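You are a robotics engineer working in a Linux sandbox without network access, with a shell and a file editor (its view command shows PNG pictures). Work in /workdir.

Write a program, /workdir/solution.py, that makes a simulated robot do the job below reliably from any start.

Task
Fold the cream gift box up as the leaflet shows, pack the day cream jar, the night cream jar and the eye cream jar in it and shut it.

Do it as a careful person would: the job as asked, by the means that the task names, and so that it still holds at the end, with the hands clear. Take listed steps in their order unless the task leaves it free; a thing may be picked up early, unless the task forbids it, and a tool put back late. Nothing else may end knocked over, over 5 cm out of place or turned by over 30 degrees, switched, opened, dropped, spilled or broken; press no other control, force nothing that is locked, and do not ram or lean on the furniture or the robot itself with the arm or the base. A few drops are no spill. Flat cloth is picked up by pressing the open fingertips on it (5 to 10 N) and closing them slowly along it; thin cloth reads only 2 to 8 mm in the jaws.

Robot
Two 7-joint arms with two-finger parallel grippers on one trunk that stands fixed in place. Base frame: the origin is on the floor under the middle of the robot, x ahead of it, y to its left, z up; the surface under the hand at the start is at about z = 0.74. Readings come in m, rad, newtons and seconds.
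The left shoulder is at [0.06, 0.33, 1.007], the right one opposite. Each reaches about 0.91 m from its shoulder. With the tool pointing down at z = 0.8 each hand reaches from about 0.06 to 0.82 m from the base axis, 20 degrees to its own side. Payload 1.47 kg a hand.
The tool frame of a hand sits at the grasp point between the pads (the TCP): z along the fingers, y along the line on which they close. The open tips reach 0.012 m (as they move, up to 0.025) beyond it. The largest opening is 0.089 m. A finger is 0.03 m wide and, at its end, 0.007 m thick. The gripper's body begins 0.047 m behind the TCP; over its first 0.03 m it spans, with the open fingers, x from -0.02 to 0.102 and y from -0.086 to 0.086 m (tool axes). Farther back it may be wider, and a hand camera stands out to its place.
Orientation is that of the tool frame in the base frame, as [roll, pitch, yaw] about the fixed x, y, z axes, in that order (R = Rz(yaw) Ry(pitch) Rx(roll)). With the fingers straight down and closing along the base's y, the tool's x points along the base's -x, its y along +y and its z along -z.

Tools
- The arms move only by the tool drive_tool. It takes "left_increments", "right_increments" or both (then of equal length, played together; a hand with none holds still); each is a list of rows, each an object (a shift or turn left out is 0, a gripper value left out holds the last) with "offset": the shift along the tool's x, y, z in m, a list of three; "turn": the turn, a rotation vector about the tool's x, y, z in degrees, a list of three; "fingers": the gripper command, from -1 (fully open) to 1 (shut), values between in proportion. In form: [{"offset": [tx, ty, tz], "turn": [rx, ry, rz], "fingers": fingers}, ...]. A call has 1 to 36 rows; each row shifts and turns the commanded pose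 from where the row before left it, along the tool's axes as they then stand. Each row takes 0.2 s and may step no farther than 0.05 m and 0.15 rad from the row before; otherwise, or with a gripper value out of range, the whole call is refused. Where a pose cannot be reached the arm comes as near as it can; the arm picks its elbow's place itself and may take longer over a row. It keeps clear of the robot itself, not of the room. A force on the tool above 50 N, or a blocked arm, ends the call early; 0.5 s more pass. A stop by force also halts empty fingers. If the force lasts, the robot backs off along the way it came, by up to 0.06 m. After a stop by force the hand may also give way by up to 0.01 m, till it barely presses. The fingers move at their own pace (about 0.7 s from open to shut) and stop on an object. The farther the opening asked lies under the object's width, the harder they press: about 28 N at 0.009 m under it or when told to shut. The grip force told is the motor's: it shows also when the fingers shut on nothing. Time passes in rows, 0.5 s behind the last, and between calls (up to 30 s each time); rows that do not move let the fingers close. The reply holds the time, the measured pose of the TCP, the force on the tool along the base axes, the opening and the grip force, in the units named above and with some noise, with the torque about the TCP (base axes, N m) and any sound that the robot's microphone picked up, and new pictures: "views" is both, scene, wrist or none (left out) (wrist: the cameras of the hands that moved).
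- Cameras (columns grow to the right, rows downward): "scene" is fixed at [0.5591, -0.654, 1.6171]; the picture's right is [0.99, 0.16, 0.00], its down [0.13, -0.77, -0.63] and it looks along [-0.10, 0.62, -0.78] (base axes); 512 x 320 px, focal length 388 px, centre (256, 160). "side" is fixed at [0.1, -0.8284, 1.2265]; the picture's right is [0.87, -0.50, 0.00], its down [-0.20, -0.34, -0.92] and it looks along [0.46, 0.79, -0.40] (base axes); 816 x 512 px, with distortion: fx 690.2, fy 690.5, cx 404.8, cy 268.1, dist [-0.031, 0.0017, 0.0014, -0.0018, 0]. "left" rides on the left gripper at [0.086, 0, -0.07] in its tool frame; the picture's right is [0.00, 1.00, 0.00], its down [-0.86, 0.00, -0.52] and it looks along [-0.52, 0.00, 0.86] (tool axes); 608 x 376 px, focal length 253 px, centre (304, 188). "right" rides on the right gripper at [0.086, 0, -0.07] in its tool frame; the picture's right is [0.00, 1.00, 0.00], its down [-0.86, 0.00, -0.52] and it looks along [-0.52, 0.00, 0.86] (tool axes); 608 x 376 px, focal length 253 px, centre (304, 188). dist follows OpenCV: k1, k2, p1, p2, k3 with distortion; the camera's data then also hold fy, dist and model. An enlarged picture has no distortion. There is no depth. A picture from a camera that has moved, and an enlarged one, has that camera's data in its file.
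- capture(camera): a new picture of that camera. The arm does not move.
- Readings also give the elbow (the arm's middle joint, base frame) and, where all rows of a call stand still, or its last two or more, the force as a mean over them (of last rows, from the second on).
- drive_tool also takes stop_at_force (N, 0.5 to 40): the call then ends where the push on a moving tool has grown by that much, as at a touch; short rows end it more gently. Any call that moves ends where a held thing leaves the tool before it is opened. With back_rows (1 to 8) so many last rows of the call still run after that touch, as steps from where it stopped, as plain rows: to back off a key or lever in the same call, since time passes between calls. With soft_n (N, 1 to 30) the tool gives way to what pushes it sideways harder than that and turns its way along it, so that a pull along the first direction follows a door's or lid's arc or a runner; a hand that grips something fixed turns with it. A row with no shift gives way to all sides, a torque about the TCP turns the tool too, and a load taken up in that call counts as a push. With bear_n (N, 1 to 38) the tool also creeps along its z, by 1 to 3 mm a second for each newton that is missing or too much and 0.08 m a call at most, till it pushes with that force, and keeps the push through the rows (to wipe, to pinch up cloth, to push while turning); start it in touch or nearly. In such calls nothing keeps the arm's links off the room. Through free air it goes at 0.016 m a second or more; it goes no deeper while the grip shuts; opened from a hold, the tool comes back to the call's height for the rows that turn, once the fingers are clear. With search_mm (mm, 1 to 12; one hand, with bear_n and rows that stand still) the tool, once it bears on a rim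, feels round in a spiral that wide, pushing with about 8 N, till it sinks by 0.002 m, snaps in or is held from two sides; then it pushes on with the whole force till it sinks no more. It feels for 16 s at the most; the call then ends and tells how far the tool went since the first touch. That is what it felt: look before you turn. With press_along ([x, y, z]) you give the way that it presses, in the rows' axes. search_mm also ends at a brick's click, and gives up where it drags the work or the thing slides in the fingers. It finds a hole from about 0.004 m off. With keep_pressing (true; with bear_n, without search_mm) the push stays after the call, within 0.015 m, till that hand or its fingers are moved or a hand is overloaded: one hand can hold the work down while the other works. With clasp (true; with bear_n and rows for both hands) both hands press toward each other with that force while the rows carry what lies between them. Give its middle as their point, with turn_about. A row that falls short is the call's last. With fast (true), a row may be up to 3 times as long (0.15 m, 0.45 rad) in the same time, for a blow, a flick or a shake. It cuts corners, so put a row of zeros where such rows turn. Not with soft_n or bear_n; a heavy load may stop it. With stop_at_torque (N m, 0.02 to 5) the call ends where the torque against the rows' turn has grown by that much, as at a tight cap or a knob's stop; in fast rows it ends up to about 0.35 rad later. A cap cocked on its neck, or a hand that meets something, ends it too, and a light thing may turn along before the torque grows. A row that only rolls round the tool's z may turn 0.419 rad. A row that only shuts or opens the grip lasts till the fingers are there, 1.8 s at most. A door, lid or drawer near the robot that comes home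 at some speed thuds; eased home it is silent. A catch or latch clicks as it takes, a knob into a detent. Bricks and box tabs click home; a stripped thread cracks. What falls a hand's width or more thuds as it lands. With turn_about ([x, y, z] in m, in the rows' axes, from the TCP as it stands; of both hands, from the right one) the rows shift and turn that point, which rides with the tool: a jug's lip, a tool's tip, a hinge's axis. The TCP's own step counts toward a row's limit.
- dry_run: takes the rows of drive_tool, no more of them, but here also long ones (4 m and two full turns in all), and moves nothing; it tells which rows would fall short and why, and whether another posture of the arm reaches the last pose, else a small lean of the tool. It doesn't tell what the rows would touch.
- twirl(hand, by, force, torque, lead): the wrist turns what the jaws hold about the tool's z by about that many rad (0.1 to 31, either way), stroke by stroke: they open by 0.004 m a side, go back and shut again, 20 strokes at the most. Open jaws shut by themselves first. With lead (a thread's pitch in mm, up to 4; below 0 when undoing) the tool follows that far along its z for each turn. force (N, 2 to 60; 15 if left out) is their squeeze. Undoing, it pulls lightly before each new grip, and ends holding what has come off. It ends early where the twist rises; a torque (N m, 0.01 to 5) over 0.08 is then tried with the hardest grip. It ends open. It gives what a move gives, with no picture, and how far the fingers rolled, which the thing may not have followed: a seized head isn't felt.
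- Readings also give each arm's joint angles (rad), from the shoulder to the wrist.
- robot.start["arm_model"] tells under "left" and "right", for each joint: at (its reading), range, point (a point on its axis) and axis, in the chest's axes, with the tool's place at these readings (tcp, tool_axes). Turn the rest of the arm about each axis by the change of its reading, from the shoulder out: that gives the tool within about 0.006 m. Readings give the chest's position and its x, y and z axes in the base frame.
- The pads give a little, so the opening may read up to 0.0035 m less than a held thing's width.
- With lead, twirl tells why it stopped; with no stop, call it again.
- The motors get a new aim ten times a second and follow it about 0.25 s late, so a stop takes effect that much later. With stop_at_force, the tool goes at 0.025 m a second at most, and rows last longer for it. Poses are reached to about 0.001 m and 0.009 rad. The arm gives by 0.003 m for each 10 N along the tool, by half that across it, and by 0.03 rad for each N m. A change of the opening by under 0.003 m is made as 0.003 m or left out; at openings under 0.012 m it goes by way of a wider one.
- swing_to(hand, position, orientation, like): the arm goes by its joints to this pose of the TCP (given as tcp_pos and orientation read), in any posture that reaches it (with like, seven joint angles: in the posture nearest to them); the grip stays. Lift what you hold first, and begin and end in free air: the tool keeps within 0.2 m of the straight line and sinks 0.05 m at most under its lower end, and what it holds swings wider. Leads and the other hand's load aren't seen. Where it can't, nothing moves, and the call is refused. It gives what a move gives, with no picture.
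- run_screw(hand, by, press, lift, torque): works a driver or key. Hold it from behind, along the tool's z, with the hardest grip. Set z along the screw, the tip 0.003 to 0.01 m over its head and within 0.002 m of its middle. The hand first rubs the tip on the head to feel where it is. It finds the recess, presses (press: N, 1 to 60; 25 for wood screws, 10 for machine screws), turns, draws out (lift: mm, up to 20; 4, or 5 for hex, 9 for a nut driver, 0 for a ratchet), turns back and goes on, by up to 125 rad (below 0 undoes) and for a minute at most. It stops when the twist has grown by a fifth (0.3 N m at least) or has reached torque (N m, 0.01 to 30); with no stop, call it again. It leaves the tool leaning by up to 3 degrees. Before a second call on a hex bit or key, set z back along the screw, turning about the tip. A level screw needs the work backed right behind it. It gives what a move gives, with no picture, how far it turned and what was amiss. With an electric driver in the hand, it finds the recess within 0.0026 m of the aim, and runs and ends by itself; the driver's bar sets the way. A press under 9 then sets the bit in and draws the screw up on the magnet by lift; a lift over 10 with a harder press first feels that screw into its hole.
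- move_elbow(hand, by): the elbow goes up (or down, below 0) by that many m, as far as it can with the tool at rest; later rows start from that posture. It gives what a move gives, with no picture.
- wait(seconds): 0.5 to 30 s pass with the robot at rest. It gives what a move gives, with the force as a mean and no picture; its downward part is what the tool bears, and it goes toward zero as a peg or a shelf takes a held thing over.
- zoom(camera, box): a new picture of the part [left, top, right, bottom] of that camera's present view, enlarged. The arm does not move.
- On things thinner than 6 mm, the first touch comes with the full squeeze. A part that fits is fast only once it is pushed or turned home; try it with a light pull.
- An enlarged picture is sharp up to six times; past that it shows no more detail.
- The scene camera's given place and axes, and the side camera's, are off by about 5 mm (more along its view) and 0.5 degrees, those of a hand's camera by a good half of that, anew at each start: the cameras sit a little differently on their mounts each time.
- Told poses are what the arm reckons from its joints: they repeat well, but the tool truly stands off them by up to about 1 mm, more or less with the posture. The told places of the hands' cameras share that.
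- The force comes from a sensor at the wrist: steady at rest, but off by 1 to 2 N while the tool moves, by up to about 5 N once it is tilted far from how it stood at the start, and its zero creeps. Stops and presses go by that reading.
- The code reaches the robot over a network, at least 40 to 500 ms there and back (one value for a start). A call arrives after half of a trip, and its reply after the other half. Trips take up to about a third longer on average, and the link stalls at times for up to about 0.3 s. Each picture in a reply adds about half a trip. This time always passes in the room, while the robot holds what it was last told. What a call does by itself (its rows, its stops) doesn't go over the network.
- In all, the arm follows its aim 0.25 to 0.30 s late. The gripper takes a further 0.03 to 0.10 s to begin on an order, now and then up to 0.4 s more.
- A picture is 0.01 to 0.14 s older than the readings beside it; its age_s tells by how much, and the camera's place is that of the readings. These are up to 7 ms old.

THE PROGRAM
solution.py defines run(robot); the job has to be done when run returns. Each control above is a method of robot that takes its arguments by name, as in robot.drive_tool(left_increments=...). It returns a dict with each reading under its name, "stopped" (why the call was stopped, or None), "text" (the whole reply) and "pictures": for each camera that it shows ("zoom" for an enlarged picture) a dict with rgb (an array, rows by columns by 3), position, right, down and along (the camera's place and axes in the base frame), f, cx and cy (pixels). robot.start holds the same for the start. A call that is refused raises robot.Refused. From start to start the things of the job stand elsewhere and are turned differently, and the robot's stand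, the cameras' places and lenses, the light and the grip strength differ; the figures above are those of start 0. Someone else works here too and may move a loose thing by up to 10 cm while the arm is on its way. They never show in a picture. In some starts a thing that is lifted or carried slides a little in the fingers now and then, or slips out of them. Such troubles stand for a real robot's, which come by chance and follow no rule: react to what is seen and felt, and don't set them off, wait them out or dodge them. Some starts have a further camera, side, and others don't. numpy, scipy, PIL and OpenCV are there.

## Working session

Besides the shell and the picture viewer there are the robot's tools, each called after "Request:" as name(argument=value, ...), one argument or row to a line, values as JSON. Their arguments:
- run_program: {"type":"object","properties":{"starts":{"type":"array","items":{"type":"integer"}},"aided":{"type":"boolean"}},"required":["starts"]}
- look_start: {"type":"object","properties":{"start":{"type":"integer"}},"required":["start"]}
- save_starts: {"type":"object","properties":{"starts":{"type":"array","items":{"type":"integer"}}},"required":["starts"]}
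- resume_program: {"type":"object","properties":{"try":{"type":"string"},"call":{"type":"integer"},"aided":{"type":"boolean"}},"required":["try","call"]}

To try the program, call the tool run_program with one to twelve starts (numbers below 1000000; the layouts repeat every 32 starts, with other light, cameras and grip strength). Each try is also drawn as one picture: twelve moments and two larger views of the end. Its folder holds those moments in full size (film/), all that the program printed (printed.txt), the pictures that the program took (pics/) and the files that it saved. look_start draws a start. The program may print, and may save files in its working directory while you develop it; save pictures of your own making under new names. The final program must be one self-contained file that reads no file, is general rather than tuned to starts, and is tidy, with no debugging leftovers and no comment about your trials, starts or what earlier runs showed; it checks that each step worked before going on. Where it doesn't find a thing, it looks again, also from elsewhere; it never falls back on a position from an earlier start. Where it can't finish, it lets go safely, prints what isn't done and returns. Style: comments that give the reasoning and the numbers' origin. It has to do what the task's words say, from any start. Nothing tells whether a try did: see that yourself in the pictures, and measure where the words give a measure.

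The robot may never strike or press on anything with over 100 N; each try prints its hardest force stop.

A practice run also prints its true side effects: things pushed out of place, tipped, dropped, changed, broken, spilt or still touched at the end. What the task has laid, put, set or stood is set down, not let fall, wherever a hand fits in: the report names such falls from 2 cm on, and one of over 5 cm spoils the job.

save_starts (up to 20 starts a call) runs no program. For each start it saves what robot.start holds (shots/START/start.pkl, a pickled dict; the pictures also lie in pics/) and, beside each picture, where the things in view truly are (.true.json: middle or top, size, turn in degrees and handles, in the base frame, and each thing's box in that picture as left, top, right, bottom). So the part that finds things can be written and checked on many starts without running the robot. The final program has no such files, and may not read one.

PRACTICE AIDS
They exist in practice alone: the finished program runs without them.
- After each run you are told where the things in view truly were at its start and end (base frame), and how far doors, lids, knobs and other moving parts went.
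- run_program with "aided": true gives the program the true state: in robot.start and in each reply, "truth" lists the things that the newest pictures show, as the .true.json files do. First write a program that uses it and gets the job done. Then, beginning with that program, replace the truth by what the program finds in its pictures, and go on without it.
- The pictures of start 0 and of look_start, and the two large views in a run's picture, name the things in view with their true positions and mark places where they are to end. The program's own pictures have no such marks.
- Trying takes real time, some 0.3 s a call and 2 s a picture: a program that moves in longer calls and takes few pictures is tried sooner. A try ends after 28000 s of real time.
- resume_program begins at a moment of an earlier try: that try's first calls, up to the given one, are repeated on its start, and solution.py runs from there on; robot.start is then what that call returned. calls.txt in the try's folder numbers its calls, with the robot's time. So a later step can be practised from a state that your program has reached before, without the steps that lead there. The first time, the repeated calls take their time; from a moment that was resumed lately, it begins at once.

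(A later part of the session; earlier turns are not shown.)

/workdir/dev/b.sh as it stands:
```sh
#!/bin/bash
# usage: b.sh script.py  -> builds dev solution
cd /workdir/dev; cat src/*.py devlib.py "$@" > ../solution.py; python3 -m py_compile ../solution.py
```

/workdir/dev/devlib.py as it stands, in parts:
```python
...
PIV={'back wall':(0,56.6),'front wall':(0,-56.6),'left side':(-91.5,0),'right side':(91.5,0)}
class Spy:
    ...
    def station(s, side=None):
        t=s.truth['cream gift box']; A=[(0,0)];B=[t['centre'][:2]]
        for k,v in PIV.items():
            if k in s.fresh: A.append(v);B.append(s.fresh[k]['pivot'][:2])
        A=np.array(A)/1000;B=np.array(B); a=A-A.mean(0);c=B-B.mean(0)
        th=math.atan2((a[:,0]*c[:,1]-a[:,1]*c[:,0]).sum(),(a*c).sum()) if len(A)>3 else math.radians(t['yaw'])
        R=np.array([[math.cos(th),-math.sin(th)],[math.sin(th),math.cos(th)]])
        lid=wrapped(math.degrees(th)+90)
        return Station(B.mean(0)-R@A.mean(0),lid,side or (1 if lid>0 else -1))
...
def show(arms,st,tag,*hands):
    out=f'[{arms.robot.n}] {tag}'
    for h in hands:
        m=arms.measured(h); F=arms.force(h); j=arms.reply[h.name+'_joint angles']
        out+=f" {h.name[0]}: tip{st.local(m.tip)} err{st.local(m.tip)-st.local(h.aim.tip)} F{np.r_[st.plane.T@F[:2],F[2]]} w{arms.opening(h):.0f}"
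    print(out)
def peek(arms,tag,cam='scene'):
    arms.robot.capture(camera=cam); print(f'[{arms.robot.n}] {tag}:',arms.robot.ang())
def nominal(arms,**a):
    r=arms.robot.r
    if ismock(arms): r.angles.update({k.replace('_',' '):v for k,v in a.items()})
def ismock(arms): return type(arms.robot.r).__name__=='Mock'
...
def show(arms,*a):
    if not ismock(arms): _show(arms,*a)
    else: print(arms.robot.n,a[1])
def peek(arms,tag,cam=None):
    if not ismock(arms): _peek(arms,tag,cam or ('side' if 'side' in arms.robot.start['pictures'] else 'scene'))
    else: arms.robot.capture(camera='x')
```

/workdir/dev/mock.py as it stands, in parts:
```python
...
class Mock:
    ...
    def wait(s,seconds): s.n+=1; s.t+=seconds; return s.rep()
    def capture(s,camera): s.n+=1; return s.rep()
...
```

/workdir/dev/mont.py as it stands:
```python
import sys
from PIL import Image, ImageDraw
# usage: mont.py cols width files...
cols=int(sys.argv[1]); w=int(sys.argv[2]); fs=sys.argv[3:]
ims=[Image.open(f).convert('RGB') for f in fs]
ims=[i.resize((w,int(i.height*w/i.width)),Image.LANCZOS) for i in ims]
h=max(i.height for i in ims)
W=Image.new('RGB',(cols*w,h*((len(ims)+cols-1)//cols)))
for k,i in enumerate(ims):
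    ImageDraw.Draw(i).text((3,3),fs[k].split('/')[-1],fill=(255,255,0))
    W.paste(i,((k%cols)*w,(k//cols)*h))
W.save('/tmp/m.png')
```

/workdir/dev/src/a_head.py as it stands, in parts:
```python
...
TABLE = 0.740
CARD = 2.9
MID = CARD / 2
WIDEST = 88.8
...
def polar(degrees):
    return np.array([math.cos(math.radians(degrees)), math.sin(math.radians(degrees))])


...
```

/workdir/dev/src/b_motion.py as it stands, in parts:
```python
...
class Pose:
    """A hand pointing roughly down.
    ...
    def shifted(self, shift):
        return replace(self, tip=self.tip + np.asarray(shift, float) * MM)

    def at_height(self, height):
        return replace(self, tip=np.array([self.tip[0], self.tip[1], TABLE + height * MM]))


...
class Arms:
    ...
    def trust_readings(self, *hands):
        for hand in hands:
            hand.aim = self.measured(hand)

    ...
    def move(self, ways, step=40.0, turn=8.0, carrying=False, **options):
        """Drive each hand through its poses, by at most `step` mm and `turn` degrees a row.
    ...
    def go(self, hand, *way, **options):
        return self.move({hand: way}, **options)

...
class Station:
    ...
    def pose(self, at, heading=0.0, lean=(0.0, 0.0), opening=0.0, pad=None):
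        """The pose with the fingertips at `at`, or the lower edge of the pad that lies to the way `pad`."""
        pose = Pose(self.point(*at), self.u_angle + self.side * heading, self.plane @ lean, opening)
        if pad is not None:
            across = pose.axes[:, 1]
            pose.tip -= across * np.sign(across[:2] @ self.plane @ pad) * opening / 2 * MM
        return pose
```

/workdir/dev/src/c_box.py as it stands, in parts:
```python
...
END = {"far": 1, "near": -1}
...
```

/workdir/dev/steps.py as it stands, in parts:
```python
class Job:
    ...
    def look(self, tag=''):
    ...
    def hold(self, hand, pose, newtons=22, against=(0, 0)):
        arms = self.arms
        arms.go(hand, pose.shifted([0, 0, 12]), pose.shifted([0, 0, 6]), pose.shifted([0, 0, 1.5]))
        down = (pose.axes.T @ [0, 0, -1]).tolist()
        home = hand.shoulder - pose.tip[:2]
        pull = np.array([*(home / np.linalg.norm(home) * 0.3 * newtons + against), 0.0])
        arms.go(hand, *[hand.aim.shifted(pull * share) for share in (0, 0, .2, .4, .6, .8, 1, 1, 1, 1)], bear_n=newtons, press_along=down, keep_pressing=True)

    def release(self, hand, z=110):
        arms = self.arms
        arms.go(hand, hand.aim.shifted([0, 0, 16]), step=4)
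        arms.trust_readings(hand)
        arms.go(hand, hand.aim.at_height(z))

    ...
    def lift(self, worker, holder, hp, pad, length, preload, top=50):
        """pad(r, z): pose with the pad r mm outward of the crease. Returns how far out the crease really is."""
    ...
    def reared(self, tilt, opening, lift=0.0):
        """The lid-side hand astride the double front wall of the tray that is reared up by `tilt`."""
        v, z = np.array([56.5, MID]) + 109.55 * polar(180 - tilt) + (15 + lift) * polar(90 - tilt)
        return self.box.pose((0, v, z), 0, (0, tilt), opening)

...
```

Request:
resume_program(
  try="023_start29",
  call=108,
  aided=true,
)

```text
start 29: the program ran to its end; ended at 331 s after 56 calls; force stops 0; side effects: none; picture: runs/024_start29/film.png
truly, at the start (base frame, m): cream gift box middle [0.596, -0.028, 0.741], turned 12.0 degrees; day cream jar middle [0.49, 0.246, 0.752], turned -63.0 degrees; cream gift box inside top [0.596, -0.026, 0.743], turned 12.0 degrees; night cream jar middle [0.597, -0.283, 0.752], turned 97.0 degrees; eye cream jar middle [0.718, -0.28, 0.752], turned -36.0 degrees; cream gift box left front ear middle [0.502, -0.129, 0.741], turned to -0.0 degrees (shut 90.0, open 0.0); cream gift box left lid wing middle [0.464, 0.102, 0.741], turned to 0.0 degrees (shut 90.0, open 0.0); cream gift box inner wall middle [0.622, -0.153, 0.741], turned to 0.0 degrees (shut 90.0, open 0.0); cream gift box lid flap middle [0.551, 0.187, 0.741], turned to 0.0 degrees (shut 90.0, open 0.0); cream gift box wall top middle [0.617, -0.129, 0.741], turned to -0.0 degrees (shut 90.0, open 0.0); cream gift box lid middle [0.565, 0.12, 0.741], turned to -0.0 degrees (shut 90.0, open 0.0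); cream gift box left back ear middle [0.47, 0.025, 0.741], turned to 0.0 degrees (shut 90.0, open 0.0); cream gift box front wall middle [0.612, -0.104, 0.741], turned to -0.0 degrees (shut 90.0, open 0.0); cream gift box back wall middle [0.58, 0.049, 0.741], turned to -0.0 degrees (shut 90.0, open 0.0); cream gift box left side middle [0.485, -0.051, 0.741], turned to 0.0 degrees (shut 90.0, open 0.0); cream gift box right lid wing middle [0.665, 0.144, 0.741], turned to 0.0 degrees (shut 90.0, open 0.0)
truly, at the end (base frame, m): cream gift box middle [0.568, -0.02, 0.784], turned -1.0 degrees; day cream jar middle [0.49, 0.246, 0.752], turned -63.0 degrees; cream gift box inside top [0.568, -0.018, 0.783], turned -1.0 degrees; night cream jar middle [0.597, -0.283, 0.752], turned 97.0 degrees; eye cream jar middle [0.718, -0.28, 0.752], turned -36.0 degrees; cream gift box front wall middle [0.568, -0.042, 0.84], turned to 89.4 degrees (shut 90.0, open 0.0); cream gift box right front ear middle [0.633, -0.04, 0.838], turned to 89.5 degrees (shut 90.0, open 0.0); cream gift box wall top middle [0.568, -0.023, 0.853], turned to 81.6 degrees (shut 90.0, open 0.0); cream gift box inner wall middle [0.568, -0.036, 0.836], turned to 97.4 degrees (shut 90.0, open 0.0); cream gift box left front ear middle [0.503, -0.038, 0.838], turned to 89.5 degrees (shut 90.0, open 0.0); cream gift box right side middle [0.66, -0.005, 0.798], turned to 88.8 degrees (shut 90.0, open 0.0); cream gift box lid middle [0.57, 0.113, 0.742], turned to 0.1 degrees (shut 90.0, open 0.0); cream gift box lid flap middle [0.571, 0.181, 0.742], turned to 0.3 degrees (shut 90.0, open 0.0); cream gift box right back ear middle [0.637, 0.032, 0.757], turned to 85.6 degrees (shut 90.0, open 0.0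); cream gift box right lid wing middle [0.673, 0.113, 0.742], turned to 0.1 degrees (shut 90.0, open 0.0); cream gift box back wall middle [0.569, 0.04, 0.741], turned to 48.1 degrees (shut 90.0, open 0.0)
truly, parts that move: cream gift box left front ear turns from 90 (shut) to 0 (open) degrees: -0 at the start, -0 to 110.5 on the way, 89.5 at the end; cream gift box left lid wing turns from 90 (shut) to 0 (open) degrees: 0 at the start, 0 to 0 on the way, -0 at the end; cream gift box inner wall turns from 90 (shut) to 0 (open) degrees: 0 at the start, -1.5 to 108.7 on the way, 97.4 at the end; cream gift box lid flap turns from 90 (shut) to 0 (open) degrees: 0 at the start, 0 to 0.3 on the way, 0.3 at the end; cream gift box wall top turns from 90 (shut) to 0 (open) degrees: -0 at the start, -0 to 98.3 on the way, 81.6 at the end; cream gift box lid turns from 90 (shut) to 0 (open) degrees: -0 at the start, -0.2 to 4.8 on the way, 0.1 at the end; cream gift box left back ear turns from 90 (shut) to 0 (open) degrees: 0 at the start, 0 to 90 on the way, 87.3 at the end; cream gift box front wall turns from 90 (shut) to 0 (open) degrees: -0 at the start, -0 to 93.7 on the way, 89.4 at the end
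ase: sR=83 sL=83 feR=110 feL=110 fw=92 wt=67 iw=13 | c=[0.574, -0.041, 0.741] yaw=-1.0 tilt=0
[8] crease 125 r: tip[ -0.1 -23.3  41.1] err[-0.1  5.9  8.8] F[-1.9  1.5 12.4] w0
[9] crease: sR=92 sL=92 feR=105 feL=106 fw=91 wt=90 | c=[0.574, -0.041, 0.741] yaw=-1.0 tilt=0
[12] rest: sR=82 sL=83 feR=88 feL=89 fw=51 wt=53 iw=1 | c=[0.574, -0.041, 0.741] yaw=-1.0 tilt=0
[14] span r: tip[ -0.7 -44.3  52.7] err[-0.7 -0.2  0.4] F[ 0.3 -2.8  0.7] w41
[15] span: feR=92 feL=92 fw=86 wt=62 | c=[0.574, -0.041, 0.741] yaw=-1.0 tilt=0
  STOP call 16 stopped in row 14 (right hand): the held thing left the tool; the commanded pose is now the measured one
[17] roll r: tip[  0.  -41.3  22.3] err[0.  0.9 1.2] F[-1.4  0.4  5.8] w37
[18] roll: sR=90 sL=91 fw=90 wt=98 iw=27 | c=[0.574, -0.041, 0.741] yaw=-1.0 tilt=0
[19] down r: tip[ -0.1 -41.3   5.1] err[-0.1  0.9 -0.9] F[0.8 2.6 1.8] w34
[20] down: feR=90 feL=91 iw=44 | c=[0.574, -0.041, 0.741] yaw=-1.0 tilt=0
[21] pinch r: tip[ -0.5 -45.4   3.6] err[-0.5  1.3 -2.4] F[ 1.6  3.4 -0.2] w28
[22] pinch: feR=90 feL=90 fw=88 wt=97 iw=57 | c=[0.574, -0.042, 0.741] yaw=-1.0 tilt=0
[23] pinch r: tip[ -0.9 -47.9   3.9] err[-0.9  2.8 -2.1] F[1.2 4.7 0. ] w23
[24] pinch: sL=90 wt=89 iw=72 | c=[0.573, -0.042, 0.741] yaw=-1.0 tilt=0
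[25] pinch r: tip[ -1.  -55.    4.8] err[-1.  -0.7 -1.2] F[-2.5  0.8  3.4] w9
[26] pinch: sR=88 sL=88 fw=90 wt=72 iw=109 | c=[0.573, -0.042, 0.741] yaw=-1.0 tilt=0
[29] opened: wt=78 iw=100 | c=[0.573, -0.042, 0.741] yaw=-1.0 tilt=0
[31] seat r: tip[ -0.2 -55.   18.2] err[-0.2 -0.8  6.2] F[-6.1 -3.6 12.6] w10
[32] seat: wt=79 | c=[0.573, -0.042, 0.741] yaw=-1.0 tilt=0
[35] opened: iw=99 | c=[0.573, -0.042, 0.741] yaw=-1.0 tilt=0
[40] LOOK front wt=81 | c=[0.567, -0.04, 0.741] yaw=-1.0 tilt=0
  TEXT call 44 heard: click, click
[44] grip l: tip[ -1.8 -53.   16.5] err[-1.8  0.1  0.1] F[ 0.2 -0.2  0.4] w10
[45] 45 l: tip[ -1.4 -12.7  89.3] err[-1.4 -0.9  0.9] F[-0.   0.2  2.4] w10
[46] 45: wt=82 bw=37 lid=5 | c=[0.568, -0.022, 0.783] yaw=-1.0 tilt=42
[47] 92 l: tip[ -1.3  74.5 111.8] err[-1.3 -0.8  1.4] F[0.3 0.8 3. ] w10
[48] 92: beR=90 beL=90 bw=90 lid=1 | c=[0.568, 0.019, 0.798] yaw=-1.0 tilt=91
[-0.998, 1.682, 1.293, 1.965, 0.152, 0.627, -0.419]
[50] 52 l: tip[-1.1  1.2 96.6] err[-1.1  0.3 -0.4] F[-0.3  0.9  1.4] w10
[51] 52: beR=86 beL=87 bw=51 | c=[0.568, -0.017, 0.786] yaw=-1.0 tilt=51
[54] free: iw=97 bw=48 | c=[0.568, -0.02, 0.784] yaw=-1.0 tilt=48
[56] LOOK back  | c=[0.568, -0.02, 0.784] yaw=-1.0 tilt=48
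```

```bash
cd /workdir; ls runs/024_start29/pics | grep png | tail -8; python3 dev/mont.py 3 608 runs/024_start29/pics/{148,164}_{left,right,scene}.png; grep -n "click" -r runs/024_start29/printed.txt
```

```text
176_scene.png
182_scene.png
184_scene.png
188_scene.png
191_scene.png
193_left.png
193_right.png
193_scene.png
27:  TEXT call 44 heard: click, clickTraceback (most recent call last):
  File "/workdir/dev/mont.py", line 5, in <module>
    ims=[Image.open(f).convert('RGB') for f in fs]
         ~~~~~~~~~~^^^
    fp = builtins.open(filename, "rb")
FileNotFoundError: [Errno 2] No such file or directory: 'runs/024_start29/pics/148_left.png'
```

View /tmp/m.png

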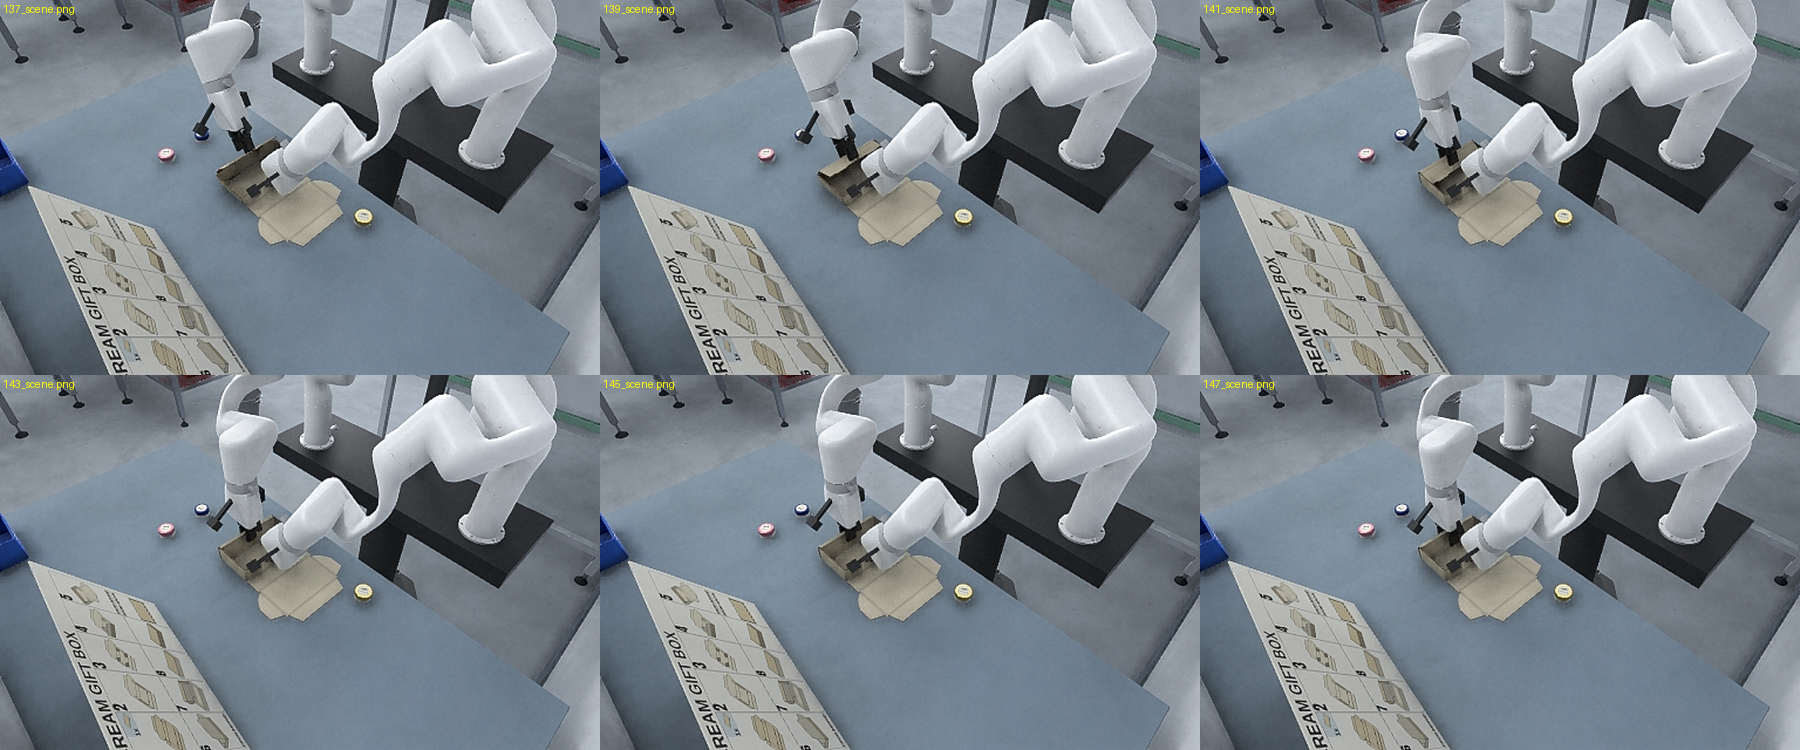

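```bash
cd /workdir; python3 dev/mont.py 3 560 runs/024_start29/pics/{176,193}_{left,right,scene}.png; tail -3 runs/024_start29/calls.txt
```

```text
162 325.5 s capture
163 327.6 s drive_tool
164 330.6 s drive_tool
```

View /tmp/m.png

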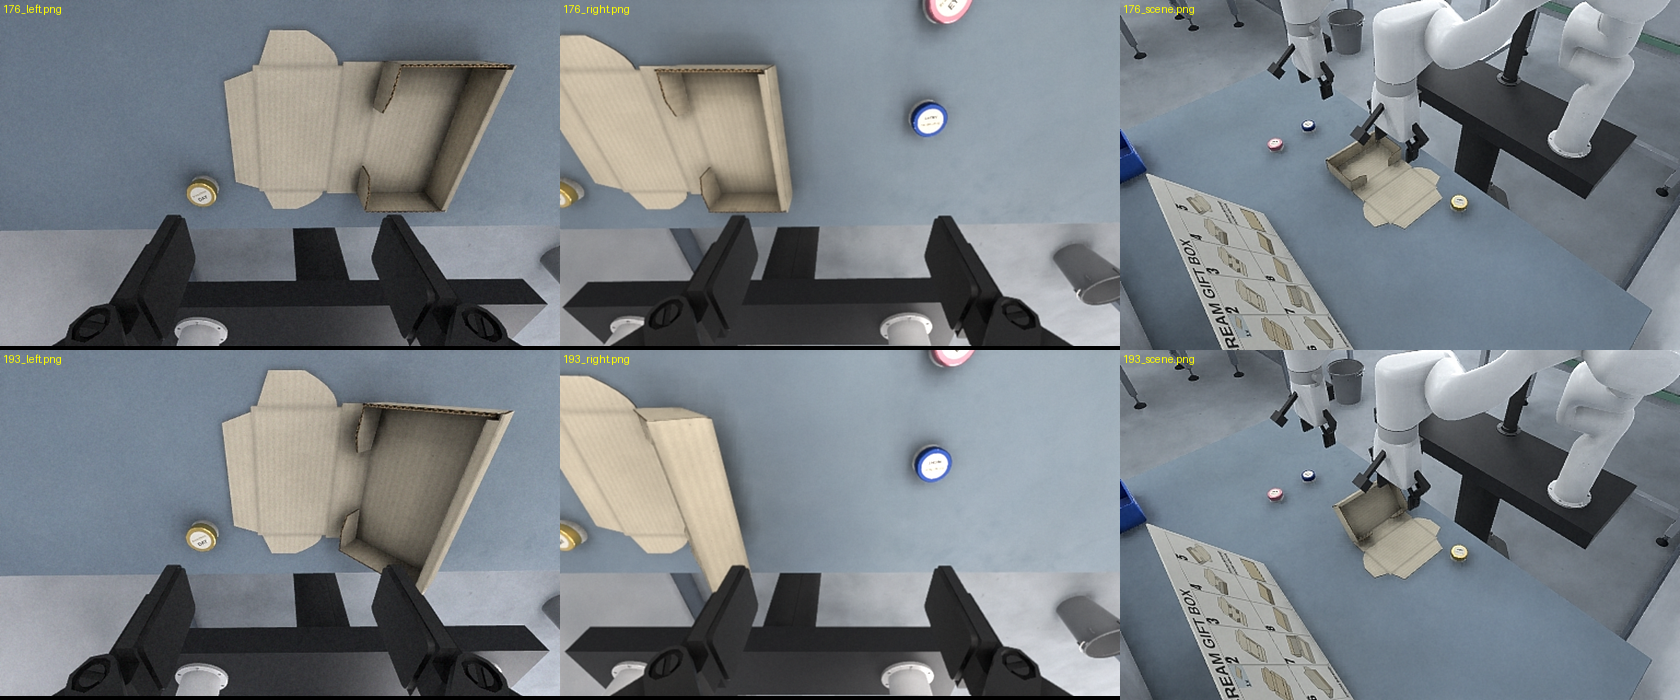

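```bash
cd /workdir/dev; python3 - <<'E'
import json,numpy as np,glob
T=json.load(open(glob.glob('../shots/29/pics/*scene.true.json')[0]))
T=T if isinstance(T,list) else T.get('things',T)
b=[t for t in T if t['name']=='cream gift box'][0]
import math
th=math.radians(b['yaw']);R=np.array([[math.cos(th),-math.sin(th)],[math.sin(th),math.cos(th)]])
for t in T:
    if 'pivot' in t: print(t['name'][15:],(R.T@(np.array(t['pivot'][:2])-b['centre'][:2])*1000).round(1),t.get('size'))
    else: print({k:v for k,v in t.items() if k!='box'})
E
```

```text
{'name': 'cream gift box', 'centre': [0.596, -0.028, 0.741], 'size': [0.183, 0.113, 0.003], 'yaw': 12.0, 'tilt': 0, 'foot_top_z': [0.74, 0.743]}
{'name': 'day cream jar', 'centre': [0.49, 0.246, 0.752], 'size': [0.042, 0.042, 0.024], 'yaw': -63.0, 'tilt': 0, 'foot_top_z': [0.74, 0.764]}
{'name': 'cream gift box inside', 'top': [0.596, -0.026, 0.743], 'size': [0.156, 0.076], 'yaw': 12.0}
{'name': 'night cream jar', 'centre': [0.597, -0.283, 0.752], 'size': [0.042, 0.042, 0.024], 'yaw': 97.0, 'tilt': 0, 'foot_top_z': [0.74, 0.764]}
{'name': 'eye cream jar', 'centre': [0.718, -0.28, 0.752], 'size': [0.042, 0.042, 0.024], 'yaw': -36.0, 'tilt': 0, 'foot_top_z': [0.74, 0.764]}
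left front ear [-114.4  -52.4] None
left lid wing [-86.2 152.3] None
inner wall [-1.000e-01 -1.063e+02] None
lid flap [  1.3 203.2] None
wall top [ -0.6 -99. ] None
lid [  0.8 100. ] None
left back ear [-113.3   53.7] None
front wall [ -0.7 -56.1] None
back wall [-0.1 57.3] None
left side [-91.8   1.1] None
right lid wing [ 87.3 151.1] None
```

```bash
cd /workdir/dev; python3 - <<'E'
s=open('devlib.py').read()
s=s.replace("""        for k,v in PIV.items():
""","""        piv=PIV
        if t['tilt']>8: A=[];B=[];piv={'back wall':(0,56.5),'lid':(0,99.6),'lid flap':(0,202.7),'left lid wing':(-87,151.5),'right lid wing':(87,151.5)}
        for k,v in piv.items():
""")
open('devlib.py','w').write(s)
s=open('steps.py').read()
s+='''
    def fold_wing(self, end):
        arms, box, s = self.arms, self.box, END[end]
        hp = box.pose((-45 * s, 165, CARD), 0 if s < 0 else -180, (-8 * s, 25), 0)
        pad = lambda r, z, k=0: box.pose((s * (87 + r), 161, z), 90, ((6 + 12 * k) * s, -5 * k), 44, (s, 0))
        off = self.lift(self.F, self.L, hp, pad, 34, 10)
        def arc(a, r=24):
            c, n = polar(a)
            return pad(off + r * c + MID * n, MID + r * n - MID * c, np.interp(a, [80, 140], [0, 1]))
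        arms.go(self.F, pad(off + 9, 22), *[arc(a) for a in np.arange(85, 164, 6)], step=5); show(arms, box, 'over', self.L, self.F); peek(arms, 'over')
        arms.wait(10)
        arms.go(self.F, *[arc(a) for a in np.arange(145, 60, -10)], pad(20, 22), pad(20, 110), step=15); peek(arms, 'rest')
        self.release(self.L); nominal(arms, **{end + '_wing': 80})

    def fold_flap(self):
        arms, box, F, L = self.arms, self.box, self.F, self.L
        hp = box.pose((0, 125, CARD), 0, (0, -20), 0)
        pad = lambda r, z: box.pose((0, 202.7 + r, z), 0, (0, 6), 44, (0, 1))
        off = self.lift(L, F, hp, pad, 34.3, 11)
        def arc(a, r=25):
            c, n = polar(a)
            return pad(off + r * c + MID * n, MID + r * n - MID * c)
        arms.go(L, pad(off + 9, 22), *[arc(a) for a in np.arange(85, 110, 6)], step=5); show(arms, box, 'up', L, F); peek(arms, 'up')
        arms.go(L, arc(85), pad(35, 22), pad(45, 60), step=15); peek(arms, 'rest'); nominal(arms, flap=55)
        def shut(a):
            lean = np.interp(a, [60, 110], [40, 25])
            normal = polar(a - 90)
            corners = np.array([k * w * polar(-lean) + h * polar(90 - lean) for k in (1, -1) for w, h in ((6.3, 0), (13.5, 8.5))])
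            v, z = np.array([202.7 + off, MID]) + 22 * polar(a) + (MID - (corners @ normal).min()) * normal
            return box.pose((0, v, z), 0, (0, lean), 0)
        arms.go(L, shut(60).shifted([*(box.plane @ [0, 25]), 35]), shut(60).shifted([*(box.plane @ [0, 20]), 0]))
        arms.go(L, *[shut(a) for a in range(60, 173, 8)], shut(172).shifted([0, 0, -6]), step=5); show(arms, box, 'flat', L, F); peek(arms, 'flat')
        arms.wait(25)
        arms.go(L, *[shut(a) for a in range(165, 70, -15)], shut(75).shifted([*(box.plane @ [0, 20]), 90]), step=20); peek(arms, 'rest'); nominal(arms, flap=100)
        self.release(F)

    def lower_tray(self, tilt):
        arms, box, F, L = self.arms, self.box, self.F, self.L
        arms.go(F, box.pose((0, -290, 200), 0, opening=WIDEST))
        arms.go(L, self.reared(tilt, 40, 90), self.reared(tilt, 40, 45)); arms.go(L, self.reared(tilt, 40), step=10)
        arms.go(L, self.reared(tilt, 0)); show(arms, box, 'grip', L)
        arms.go(L, *[self.reared(t, 0) for t in np.linspace(tilt, 0, 13)]); show(arms, box, 'down', L); nominal(arms, tilt=0)
        arms.go(L, self.reared(0, 40)); arms.go(L, self.reared(0, 40, 150)); peek(arms, 'free')

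    def pack(self, xy, u):
        arms, box = self.arms, self.box
        hand, other = (arms.left, arms.right) if xy[1] > box.centre[1] else (arms.right, arms.left)
        arms.go(other, Pose(np.array([0.55, 0.33 * other.side, 0.96]), 0, np.zeros(2), WIDEST))
        grip = Pose(np.array([*xy, TABLE + 0.005]), box.u_angle, np.zeros(2), 70)
        arms.go(hand, hand.aim.at_height(200), grip.at_height(200), grip.at_height(40)); arms.go(hand, grip, step=12)
        grip = replace(grip, opening=30)
        arms.go(hand, grip); show(arms, box, 'jar', hand)
        put = box.pose((u, 1.5, 5 + CARD + 0.3), 0, opening=30)
        arms.go(hand, grip.at_height(180), put.at_height(180), put.at_height(20), carrying=True); arms.go(hand, put, step=4, carrying=True); show(arms, box, 'put', hand)
        arms.go(hand, replace(put, opening=54)); arms.go(hand, replace(put, opening=54).at_height(200))

    def shut_lid(self, back):
        arms, box, F, L = self.arms, self.box, self.F, self.L
        hp = box.pose((0, -55 + 6.3 * polar(35)[0], 46 + 6.3 * polar(35)[1]), 0, (0, -35), 0)
        def push(b, lid, r=83):
            a = b + lid
            lean = np.interp(a, [45, 95], [55, 15])
            normal = polar(a - 90)
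            corners = np.array([k * w * polar(-lean) + h * polar(90 - lean) for k in (1, -1) for w, h in ((6.3, 0), (13.5, 8.5))])
            v, z = np.array([56.5, MID]) + 43.1 * polar(b) + r * polar(a) + (MID - (corners @ normal).min()) * normal
            return box.pose((0, v, z), 0, (0, lean), 0)
        start = push(back - 8, 0)
        arms.move({F: [hp.at_height(200), hp.at_height(90)], L: [start.shifted([*(box.plane @ [0, 50]), 110]), start.shifted([*(box.plane @ [0, 50]), 0])]})
        self.hold(F, hp, 12); show(arms, box, 'hold', F)
        arms.go(L, start, *[push(b, np.interp(b, [back, back + 15], [0, 12])) for b in np.arange(back - 4, 90, 4)], step=10); show(arms, box, 'back up', L, F); peek(arms, 'back up'); nominal(arms, back=90, lid=30)
        arms.go(L, *[push(90, a) for a in range(16, 53, 4)]); show(arms, box, 'half', L, F); peek(arms, 'half')
        arms.go(F, F.aim.shifted([*(box.plane @ [0, -8]), 10]), step=4); arms.trust_readings(F); arms.go(F, F.aim.shifted([*(box.plane @ [0, -80]), 30])); peek(arms, 'alone')
        for a in (64, 72, 80, 86, 92, 96):
            arms.go(L, push(90, a), step=4); show(arms, box, f'lid {a}', L); peek(arms, 'lid')
        arms.wait(10)
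        arms.go(L, push(90, 80), step=3); peek(arms, 'eased')
        arms.go(L, push(90, 80).at_height(200)); nominal(arms, lid=90)
'''
open('steps.py','w').write(s)
E
cat > f5.py <<'E'
def run(robot):
    robot=Spy(robot); robot.capture(camera='scene'); job=Job(robot); mock=ismock(job.arms)
    nominal(job.arms,far_side=90,near_side=90,far_front_ear=90,near_front_ear=90,far_back_ear=88,near_back_ear=88,front=90,rim=90,inner=90,back=48,tilt=48)
    job.look(); print(job.box.centre, job.box.lid_angle)
    for e in END: job.fold_wing(e); job.look(e)
    job.fold_flap(); job.look('flap')
    job.lower_tray(48 if mock else robot.truth['cream gift box']['tilt']); job.look('lowered')
    for n,u,xy in (('night cream jar',0,(0.597,-0.283)),('eye cream jar',48,(0.718,-0.28)),('day cream jar',-48,(0.49,0.246))): job.pack(xy,u)
    job.look('packed')
    job.shut_lid(48 if mock else robot.truth['back wall']['now']); job.look('shut')
E
./b.sh steps.py f5.py; python3 mock.py
```

```text
[0.6 0. ] 90.0
   call 5 rows 8: hands 62 block/knuckle-1 | table 133 left/carrier1 | card 45 right/carrier-1/front | reach 0.794
7 hold
   call 8 rows 5: hands 64 block/knuckle-1 | table 38 right/carrier1 | card 40 right/carrier1/far wing | reach 0.794
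   call 9 rows 2: hands 66 block/knuckle-1 | table 34 right/carrier1 | card 36 right/carrier1/far wing | reach 0.794
   call 10 rows 4: hands 54 block/knuckle-1 | table 35 right/carrier1 | card 35 right/carrier1/far wing | reach 0.792
10 edge
   call 11 rows 2: hands 50 block/knuckle-1 | table 36 right/carrier1 | card 34 right/carrier1/far wing | reach 0.783
11 preload off=0.0
   call 12 rows 10: hands 41 block/knuckle-1 | table 38 right/carrier1 | card 36 right/carrier1/far wing | reach 0.781
12 lifted
   call 13 rows 17: hands 28 block/body | table 38 right/carrier1 | card 37 right/carrier1/lid | reach 0.778
13 over
   call 16 rows 16: hands 31 block/body | table 45 right/carrier1 | card 44 right/carrier1/lid | reach 0.778
   call 20 rows 8: hands 66 block/body | table 148 right/carrier1 | card 46 right/carrier-1/front | reach 0.755
25 hold
28 edge
29 preload off=0.0
30 lifted
   call 31 rows 17: hands 15 block/body | table 38 right/carrier-1 | card 37 right/carrier-1/lid | reach 0.626
31 over
   call 34 rows 16: hands 17 block/body | table 45 right/carrier-1 | card 44 right/carrier-1/lid | reach 0.626
   call 41 rows 7: hands 17 knuckle1/knuckle-1 | table 138 right/carrier1 | card 29 right/carrier1/front | reach 0.609
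   call 42 rows 5: hands 23 knuckle1/knuckle-1 | table 33 right/carrier1 | card 13 right/body/rim | reach 0.609
43 hold
   call 44 rows 5: hands 17 knuckle1/knuckle-1 | table 38 left/carrier-1 | card 40 left/carrier-1/flap | reach 0.496
   call 45 rows 2: hands 18 knuckle1/knuckle-1 | table 34 left/carrier-1 | card 36 left/carrier-1/flap | reach 0.496
   call 46 rows 4: hands 5 knuckle1/knuckle-1 | table 35 left/carrier-1 | card 35 left/carrier-1/flap | reach 0.499
46 edge
   call 47 rows 2: hands -0 knuckle1/knuckle-1 | table 36 left/carrier-1 | card 34 left/carrier-1/flap | reach 0.500
47 preload off=0.0
   call 48 rows 10: hands -6 knuckle1/knuckle-1 | table 38 left/carrier-1 | card 36 left/carrier-1/flap | reach 0.501
48 lifted
   call 49 rows 8: hands -24 knuckle1/body | table 55 left/carrier-1 | card 53 left/carrier-1/flap | reach 0.506
49 up
   call 51 rows 7: hands -14 knuckle1/body | table 57 left/carrier-1 | card 57 left/carrier-1/flap | reach 0.504
   call 54 rows 25: hands 15 knuckle1/knuckle-1 | table 27 left/carrier-1 | card 2 left/carrier-1/flap | reach 0.497
54 flat
   call 57 rows 12: hands 18 knuckle1/knuckle-1 | table 35 left/carrier-1 | card 5 left/carrier-1/flap | reach 0.495
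66 grip
   call 67 rows 13: hands 109 wrist/knuckle-1 | table 54 left/carrier-1 | card -13 left/knuckle-1/front | reach 0.622
67 down
76 jar
78 put
   call 79 rows 1: hands 200 knuckle1/wrist | table 46 right/carrier1 | card 1 right/carrier1/rim | reach 0.592
84 jar
86 put
   call 87 rows 1: hands 200 knuckle1/wrist | table 46 right/carrier1 | card 1 right/carrier1/rim | reach 0.632
92 jar
94 put
   call 95 rows 1: hands 203 wrist/knuckle-1 | table 46 left/carrier-1 | card 1 left/carrier1/rim | reach 0.551
101 hold
102 back up
   call 104 rows 10: hands 31 carrier1/knuckle-1 | table 130 left/carrier-1 | card 0 left/carrier-1/lid | reach 0.558
104 half
   call 109 rows 5: hands 89 knuckle1/knuckle-1 | table 114 left/carrier-1 | card -5 left/carrier-1/flap | reach 0.563
109 lid 64
   call 111 rows 4: hands 87 knuckle1/knuckle-1 | table 103 left/carrier-1 | card -2 left/carrier1/flap | reach 0.565
111 lid 72
   call 113 rows 3: hands 84 knuckle1/rib-1 | table 92 left/carrier-1 | card -9 left/body/lid | reach 0.567
113 lid 80
   call 115 rows 3: hands 80 knuckle1/rib-1 | table 84 left/carrier-1 | card -17 left/body/lid | reach 0.567
115 lid 86
   call 117 rows 3: hands 77 knuckle1/rib-1 | table 76 left/carrier-1 | card -25 left/body/lid | reach 0.568
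117 lid 92
   call 119 rows 2: hands 76 knuckle1/rib-1 | table 71 left/carrier-1 | card -30 left/body/flap | reach 0.568
119 lid 96
   call 122 rows 8: hands 77 knuckle1/rib-1 | table 73 left/carrier-1 | card -28 left/body/lid | reach 0.567
   call 124 rows 4: hands 80 knuckle1/knuckle-1 | table 127 left/carrier-1 | card -5 left/carrier-1/flap | reach 0.567
time 279.2000000000001
```

```bash
cd /workdir/dev; python3 - <<'E'
s=open('steps.py').read()
s=s.replace("hp = box.pose((-45 * s, 165, CARD), 0 if s < 0 else -180, (-8 * s, 25), 0)\n        pad = lambda r, z, k=0: box.pose((s * (87 + r), 161, z), 90, ((6 + 12 * k) * s, -5 * k), 44, (s, 0))\n        off = self.lift(self.F, self.L, hp, pad, 34, 10)",
"hp = box.pose((-50 * s, 156, CARD), 0 if s < 0 else 180, (-8 * s, -22), 0)\n        pad = lambda r, z, k=0: box.pose((s * (87 + r), 162, z), -90, ((7 + 11 * k) * s, 8 * k), 38, (s, 0))\n        off = self.lift(self.L, self.F, hp, pad, 34, 10)")
a=s.index("        arms.go(self.F, pad(off + 9, 22)"); b=s.index("    def fold_flap")
s=s[:a]+s[a:b].replace('self.F','@').replace('self.L','self.F').replace('@','self.L')+s[b:]
s=s.replace("hp = box.pose((0, 125, CARD), 0, (0, -20), 0)\n        pad = lambda r, z: box.pose((0, 202.7 + r, z), 0, (0, 6), 44, (0, 1))",
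"hp = box.pose((0, 111, CARD), 0, (0, -17), 0)\n        pad = lambda r, z: box.pose((0, 202.7 + r, z), 0, (0, np.interp(z, [2, 18], [7, 25]) if z < 60 else 7), 36, (0, 1))")
s=s.replace("TABLE + 0.005]), box.u_angle","TABLE + 0.008]), box.u_angle").replace("(u, 1.5, 5 + CARD + 0.3)","(u, 2.5, 8 + CARD + 0.3)").replace("opening=54","opening=51")
open('steps.py','w').write(s)
E
./b.sh steps.py f5.py; python3 mock.py | grep call | head -30
```

```text
   call 6 rows 5: hands 70 knuckle1/block | table 30 right/carrier-1 | card 5 right/body/near side | reach 0.557
   call 7 rows 10: hands 90 knuckle1/block | table 30 right/carrier-1 | card 1 right/body/near side | reach 0.557
   call 18 rows 4: hands 70 knuckle1/block | table 34 right/carrier-1 | card 3 right/body/near side | reach 0.553
   call 23 rows 8: hands 73 knuckle-1/block | table 135 right/carrier1 | card 27 right/carrier1/front | reach 0.693
   call 24 rows 5: hands 70 knuckle-1/block | table 30 right/carrier1 | card 5 right/body/far side | reach 0.693
   call 25 rows 10: hands 84 knuckle-1/wrist | table 30 right/carrier1 | card 4 right/body/far side | reach 0.693
   call 36 rows 4: hands 62 body/block | table 34 right/carrier1 | card 7 right/body/far side | reach 0.683
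   call 42 rows 5: hands 41 knuckle1/knuckle-1 | table 34 right/carrier1 | card 6 right/body/rim | reach 0.609
   call 43 rows 10: hands 65 carrier21/body | table 34 right/carrier1 | card 5 right/body/rim | reach 0.609
   call 46 rows 4: hands 24 knuckle1/knuckle-1 | table 35 left/carrier-1 | card 34 left/carrier-1/flap | reach 0.497
   call 47 rows 2: hands 19 knuckle1/knuckle-1 | table 35 left/carrier-1 | card 34 left/carrier-1/flap | reach 0.498
   call 48 rows 10: hands 19 knuckle1/knuckle-1 | table 37 left/carrier-1 | card 36 left/carrier-1/flap | reach 0.498
   call 49 rows 8: hands 21 carrier1/knuckle-1 | table 45 left/carrier-1 | card 44 left/carrier-1/flap | reach 0.491
   call 54 rows 25: hands 25 knuckle1/knuckle-1 | table 27 left/carrier-1 | card 2 left/carrier-1/flap | reach 0.497
   call 57 rows 12: hands 27 knuckle1/knuckle-1 | table 35 left/carrier-1 | card 5 left/carrier-1/flap | reach 0.495
   call 59 rows 4: hands 96 plate1/knuckle-1 | table 38 right/carrier1 | card 6 right/body/rim | reach 0.604
   call 67 rows 13: hands 109 wrist/knuckle-1 | table 54 left/carrier-1 | card -13 left/knuckle-1/front | reach 0.622
   call 79 rows 1: hands 199 knuckle1/wrist | table 49 right/carrier-1 | card 5 right/carrier1/inner | reach 0.592
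   call 87 rows 1: hands 199 knuckle1/wrist | table 49 right/carrier-1 | card 5 right/carrier1/inner | reach 0.632
   call 95 rows 1: hands 204 wrist/knuckle-1 | table 49 left/carrier1 | card 5 left/carrier1/rim | reach 0.550
   call 104 rows 10: hands 31 carrier1/knuckle-1 | table 130 left/carrier-1 | card 0 left/carrier-1/lid | reach 0.558
   call 109 rows 5: hands 89 knuckle1/knuckle-1 | table 114 left/carrier-1 | card -5 left/carrier-1/lid | reach 0.563
   call 111 rows 4: hands 87 knuckle1/knuckle-1 | table 103 left/carrier-1 | card -2 left/carrier1/flap | reach 0.565
   call 113 rows 3: hands 84 knuckle1/rib-1 | table 92 left/carrier-1 | card -9 left/body/lid | reach 0.567
   call 115 rows 3: hands 80 knuckle1/rib-1 | table 84 left/carrier-1 | card -17 left/body/lid | reach 0.567
   call 117 rows 3: hands 77 knuckle1/rib-1 | table 76 left/carrier-1 | card -25 left/body/lid | reach 0.568
   call 119 rows 2: hands 76 knuckle1/rib-1 | table 71 left/carrier-1 | card -30 left/body/flap | reach 0.568
   call 122 rows 8: hands 77 knuckle1/rib-1 | table 73 left/carrier-1 | card -28 left/body/lid | reach 0.567
   call 124 rows 4: hands 80 knuckle1/knuckle-1 | table 127 left/carrier-1 | card -5 left/carrier-1/lid | reach 0.567
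```

```bash
cd /workdir/dev; sed -i 's/hp = box.pose((-50 \* s, 156, CARD), 0 if s < 0 else 180, (-8 \* s, -22), 0)/hp = box.pose((-36 * s, 160, CARD), 0 if s < 0 else 180, (-4 * s, -17), 0)/; s/hp = box.pose((0, 111, CARD), 0, (0, -17), 0)/hp = box.pose((0, 112, CARD), 0, (0, -15), 0)/' steps.py; ./b.sh steps.py f5.py; python3 mock.py | grep call | head -14
```

```text
   call 13 rows 17: hands 12 body/block | table 37 left/carrier-1 | card 23 left/cam/far side | reach 0.638
   call 16 rows 16: hands 15 body/block | table 44 left/carrier-1 | card 25 left/cam/far side | reach 0.637
   call 30 rows 10: hands 16 knuckle-1/block | table 37 left/carrier1 | card 13 left/cam/near side | reach 0.409
   call 31 rows 17: hands 2 body/block | table 37 left/carrier1 | card 23 left/cam/near side | reach 0.415
   call 34 rows 16: hands 5 body/block | table 44 left/carrier1 | card 25 left/cam/near side | reach 0.417
   call 37 rows 3: hands 19 knuckle-1/block | table 79 right/carrier1 | card 50 right/body/far side | reach 0.672
   call 46 rows 4: hands 20 knuckle1/knuckle-1 | table 35 left/carrier-1 | card 34 left/carrier-1/flap | reach 0.497
   call 47 rows 2: hands 15 knuckle1/knuckle-1 | table 35 left/carrier-1 | card 34 left/carrier-1/flap | reach 0.498
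   call 48 rows 10: hands 15 knuckle1/knuckle-1 | table 37 left/carrier-1 | card 36 left/carrier-1/flap | reach 0.498
   call 49 rows 8: hands 17 carrier1/knuckle-1 | table 45 left/carrier-1 | card 44 left/carrier-1/flap | reach 0.491
   call 54 rows 25: hands 21 knuckle1/knuckle-1 | table 27 left/carrier-1 | card 2 left/carrier-1/flap | reach 0.497
   call 57 rows 12: hands 24 knuckle1/knuckle-1 | table 35 left/carrier-1 | card 5 left/carrier-1/flap | reach 0.495
   call 67 rows 13: hands 109 wrist/knuckle-1 | table 54 left/carrier-1 | card -13 left/knuckle-1/front | reach 0.622
   call 79 rows 1: hands 199 knuckle1/wrist | table 49 right/carrier-1 | card 5 right/carrier1/rim | reach 0.592
```

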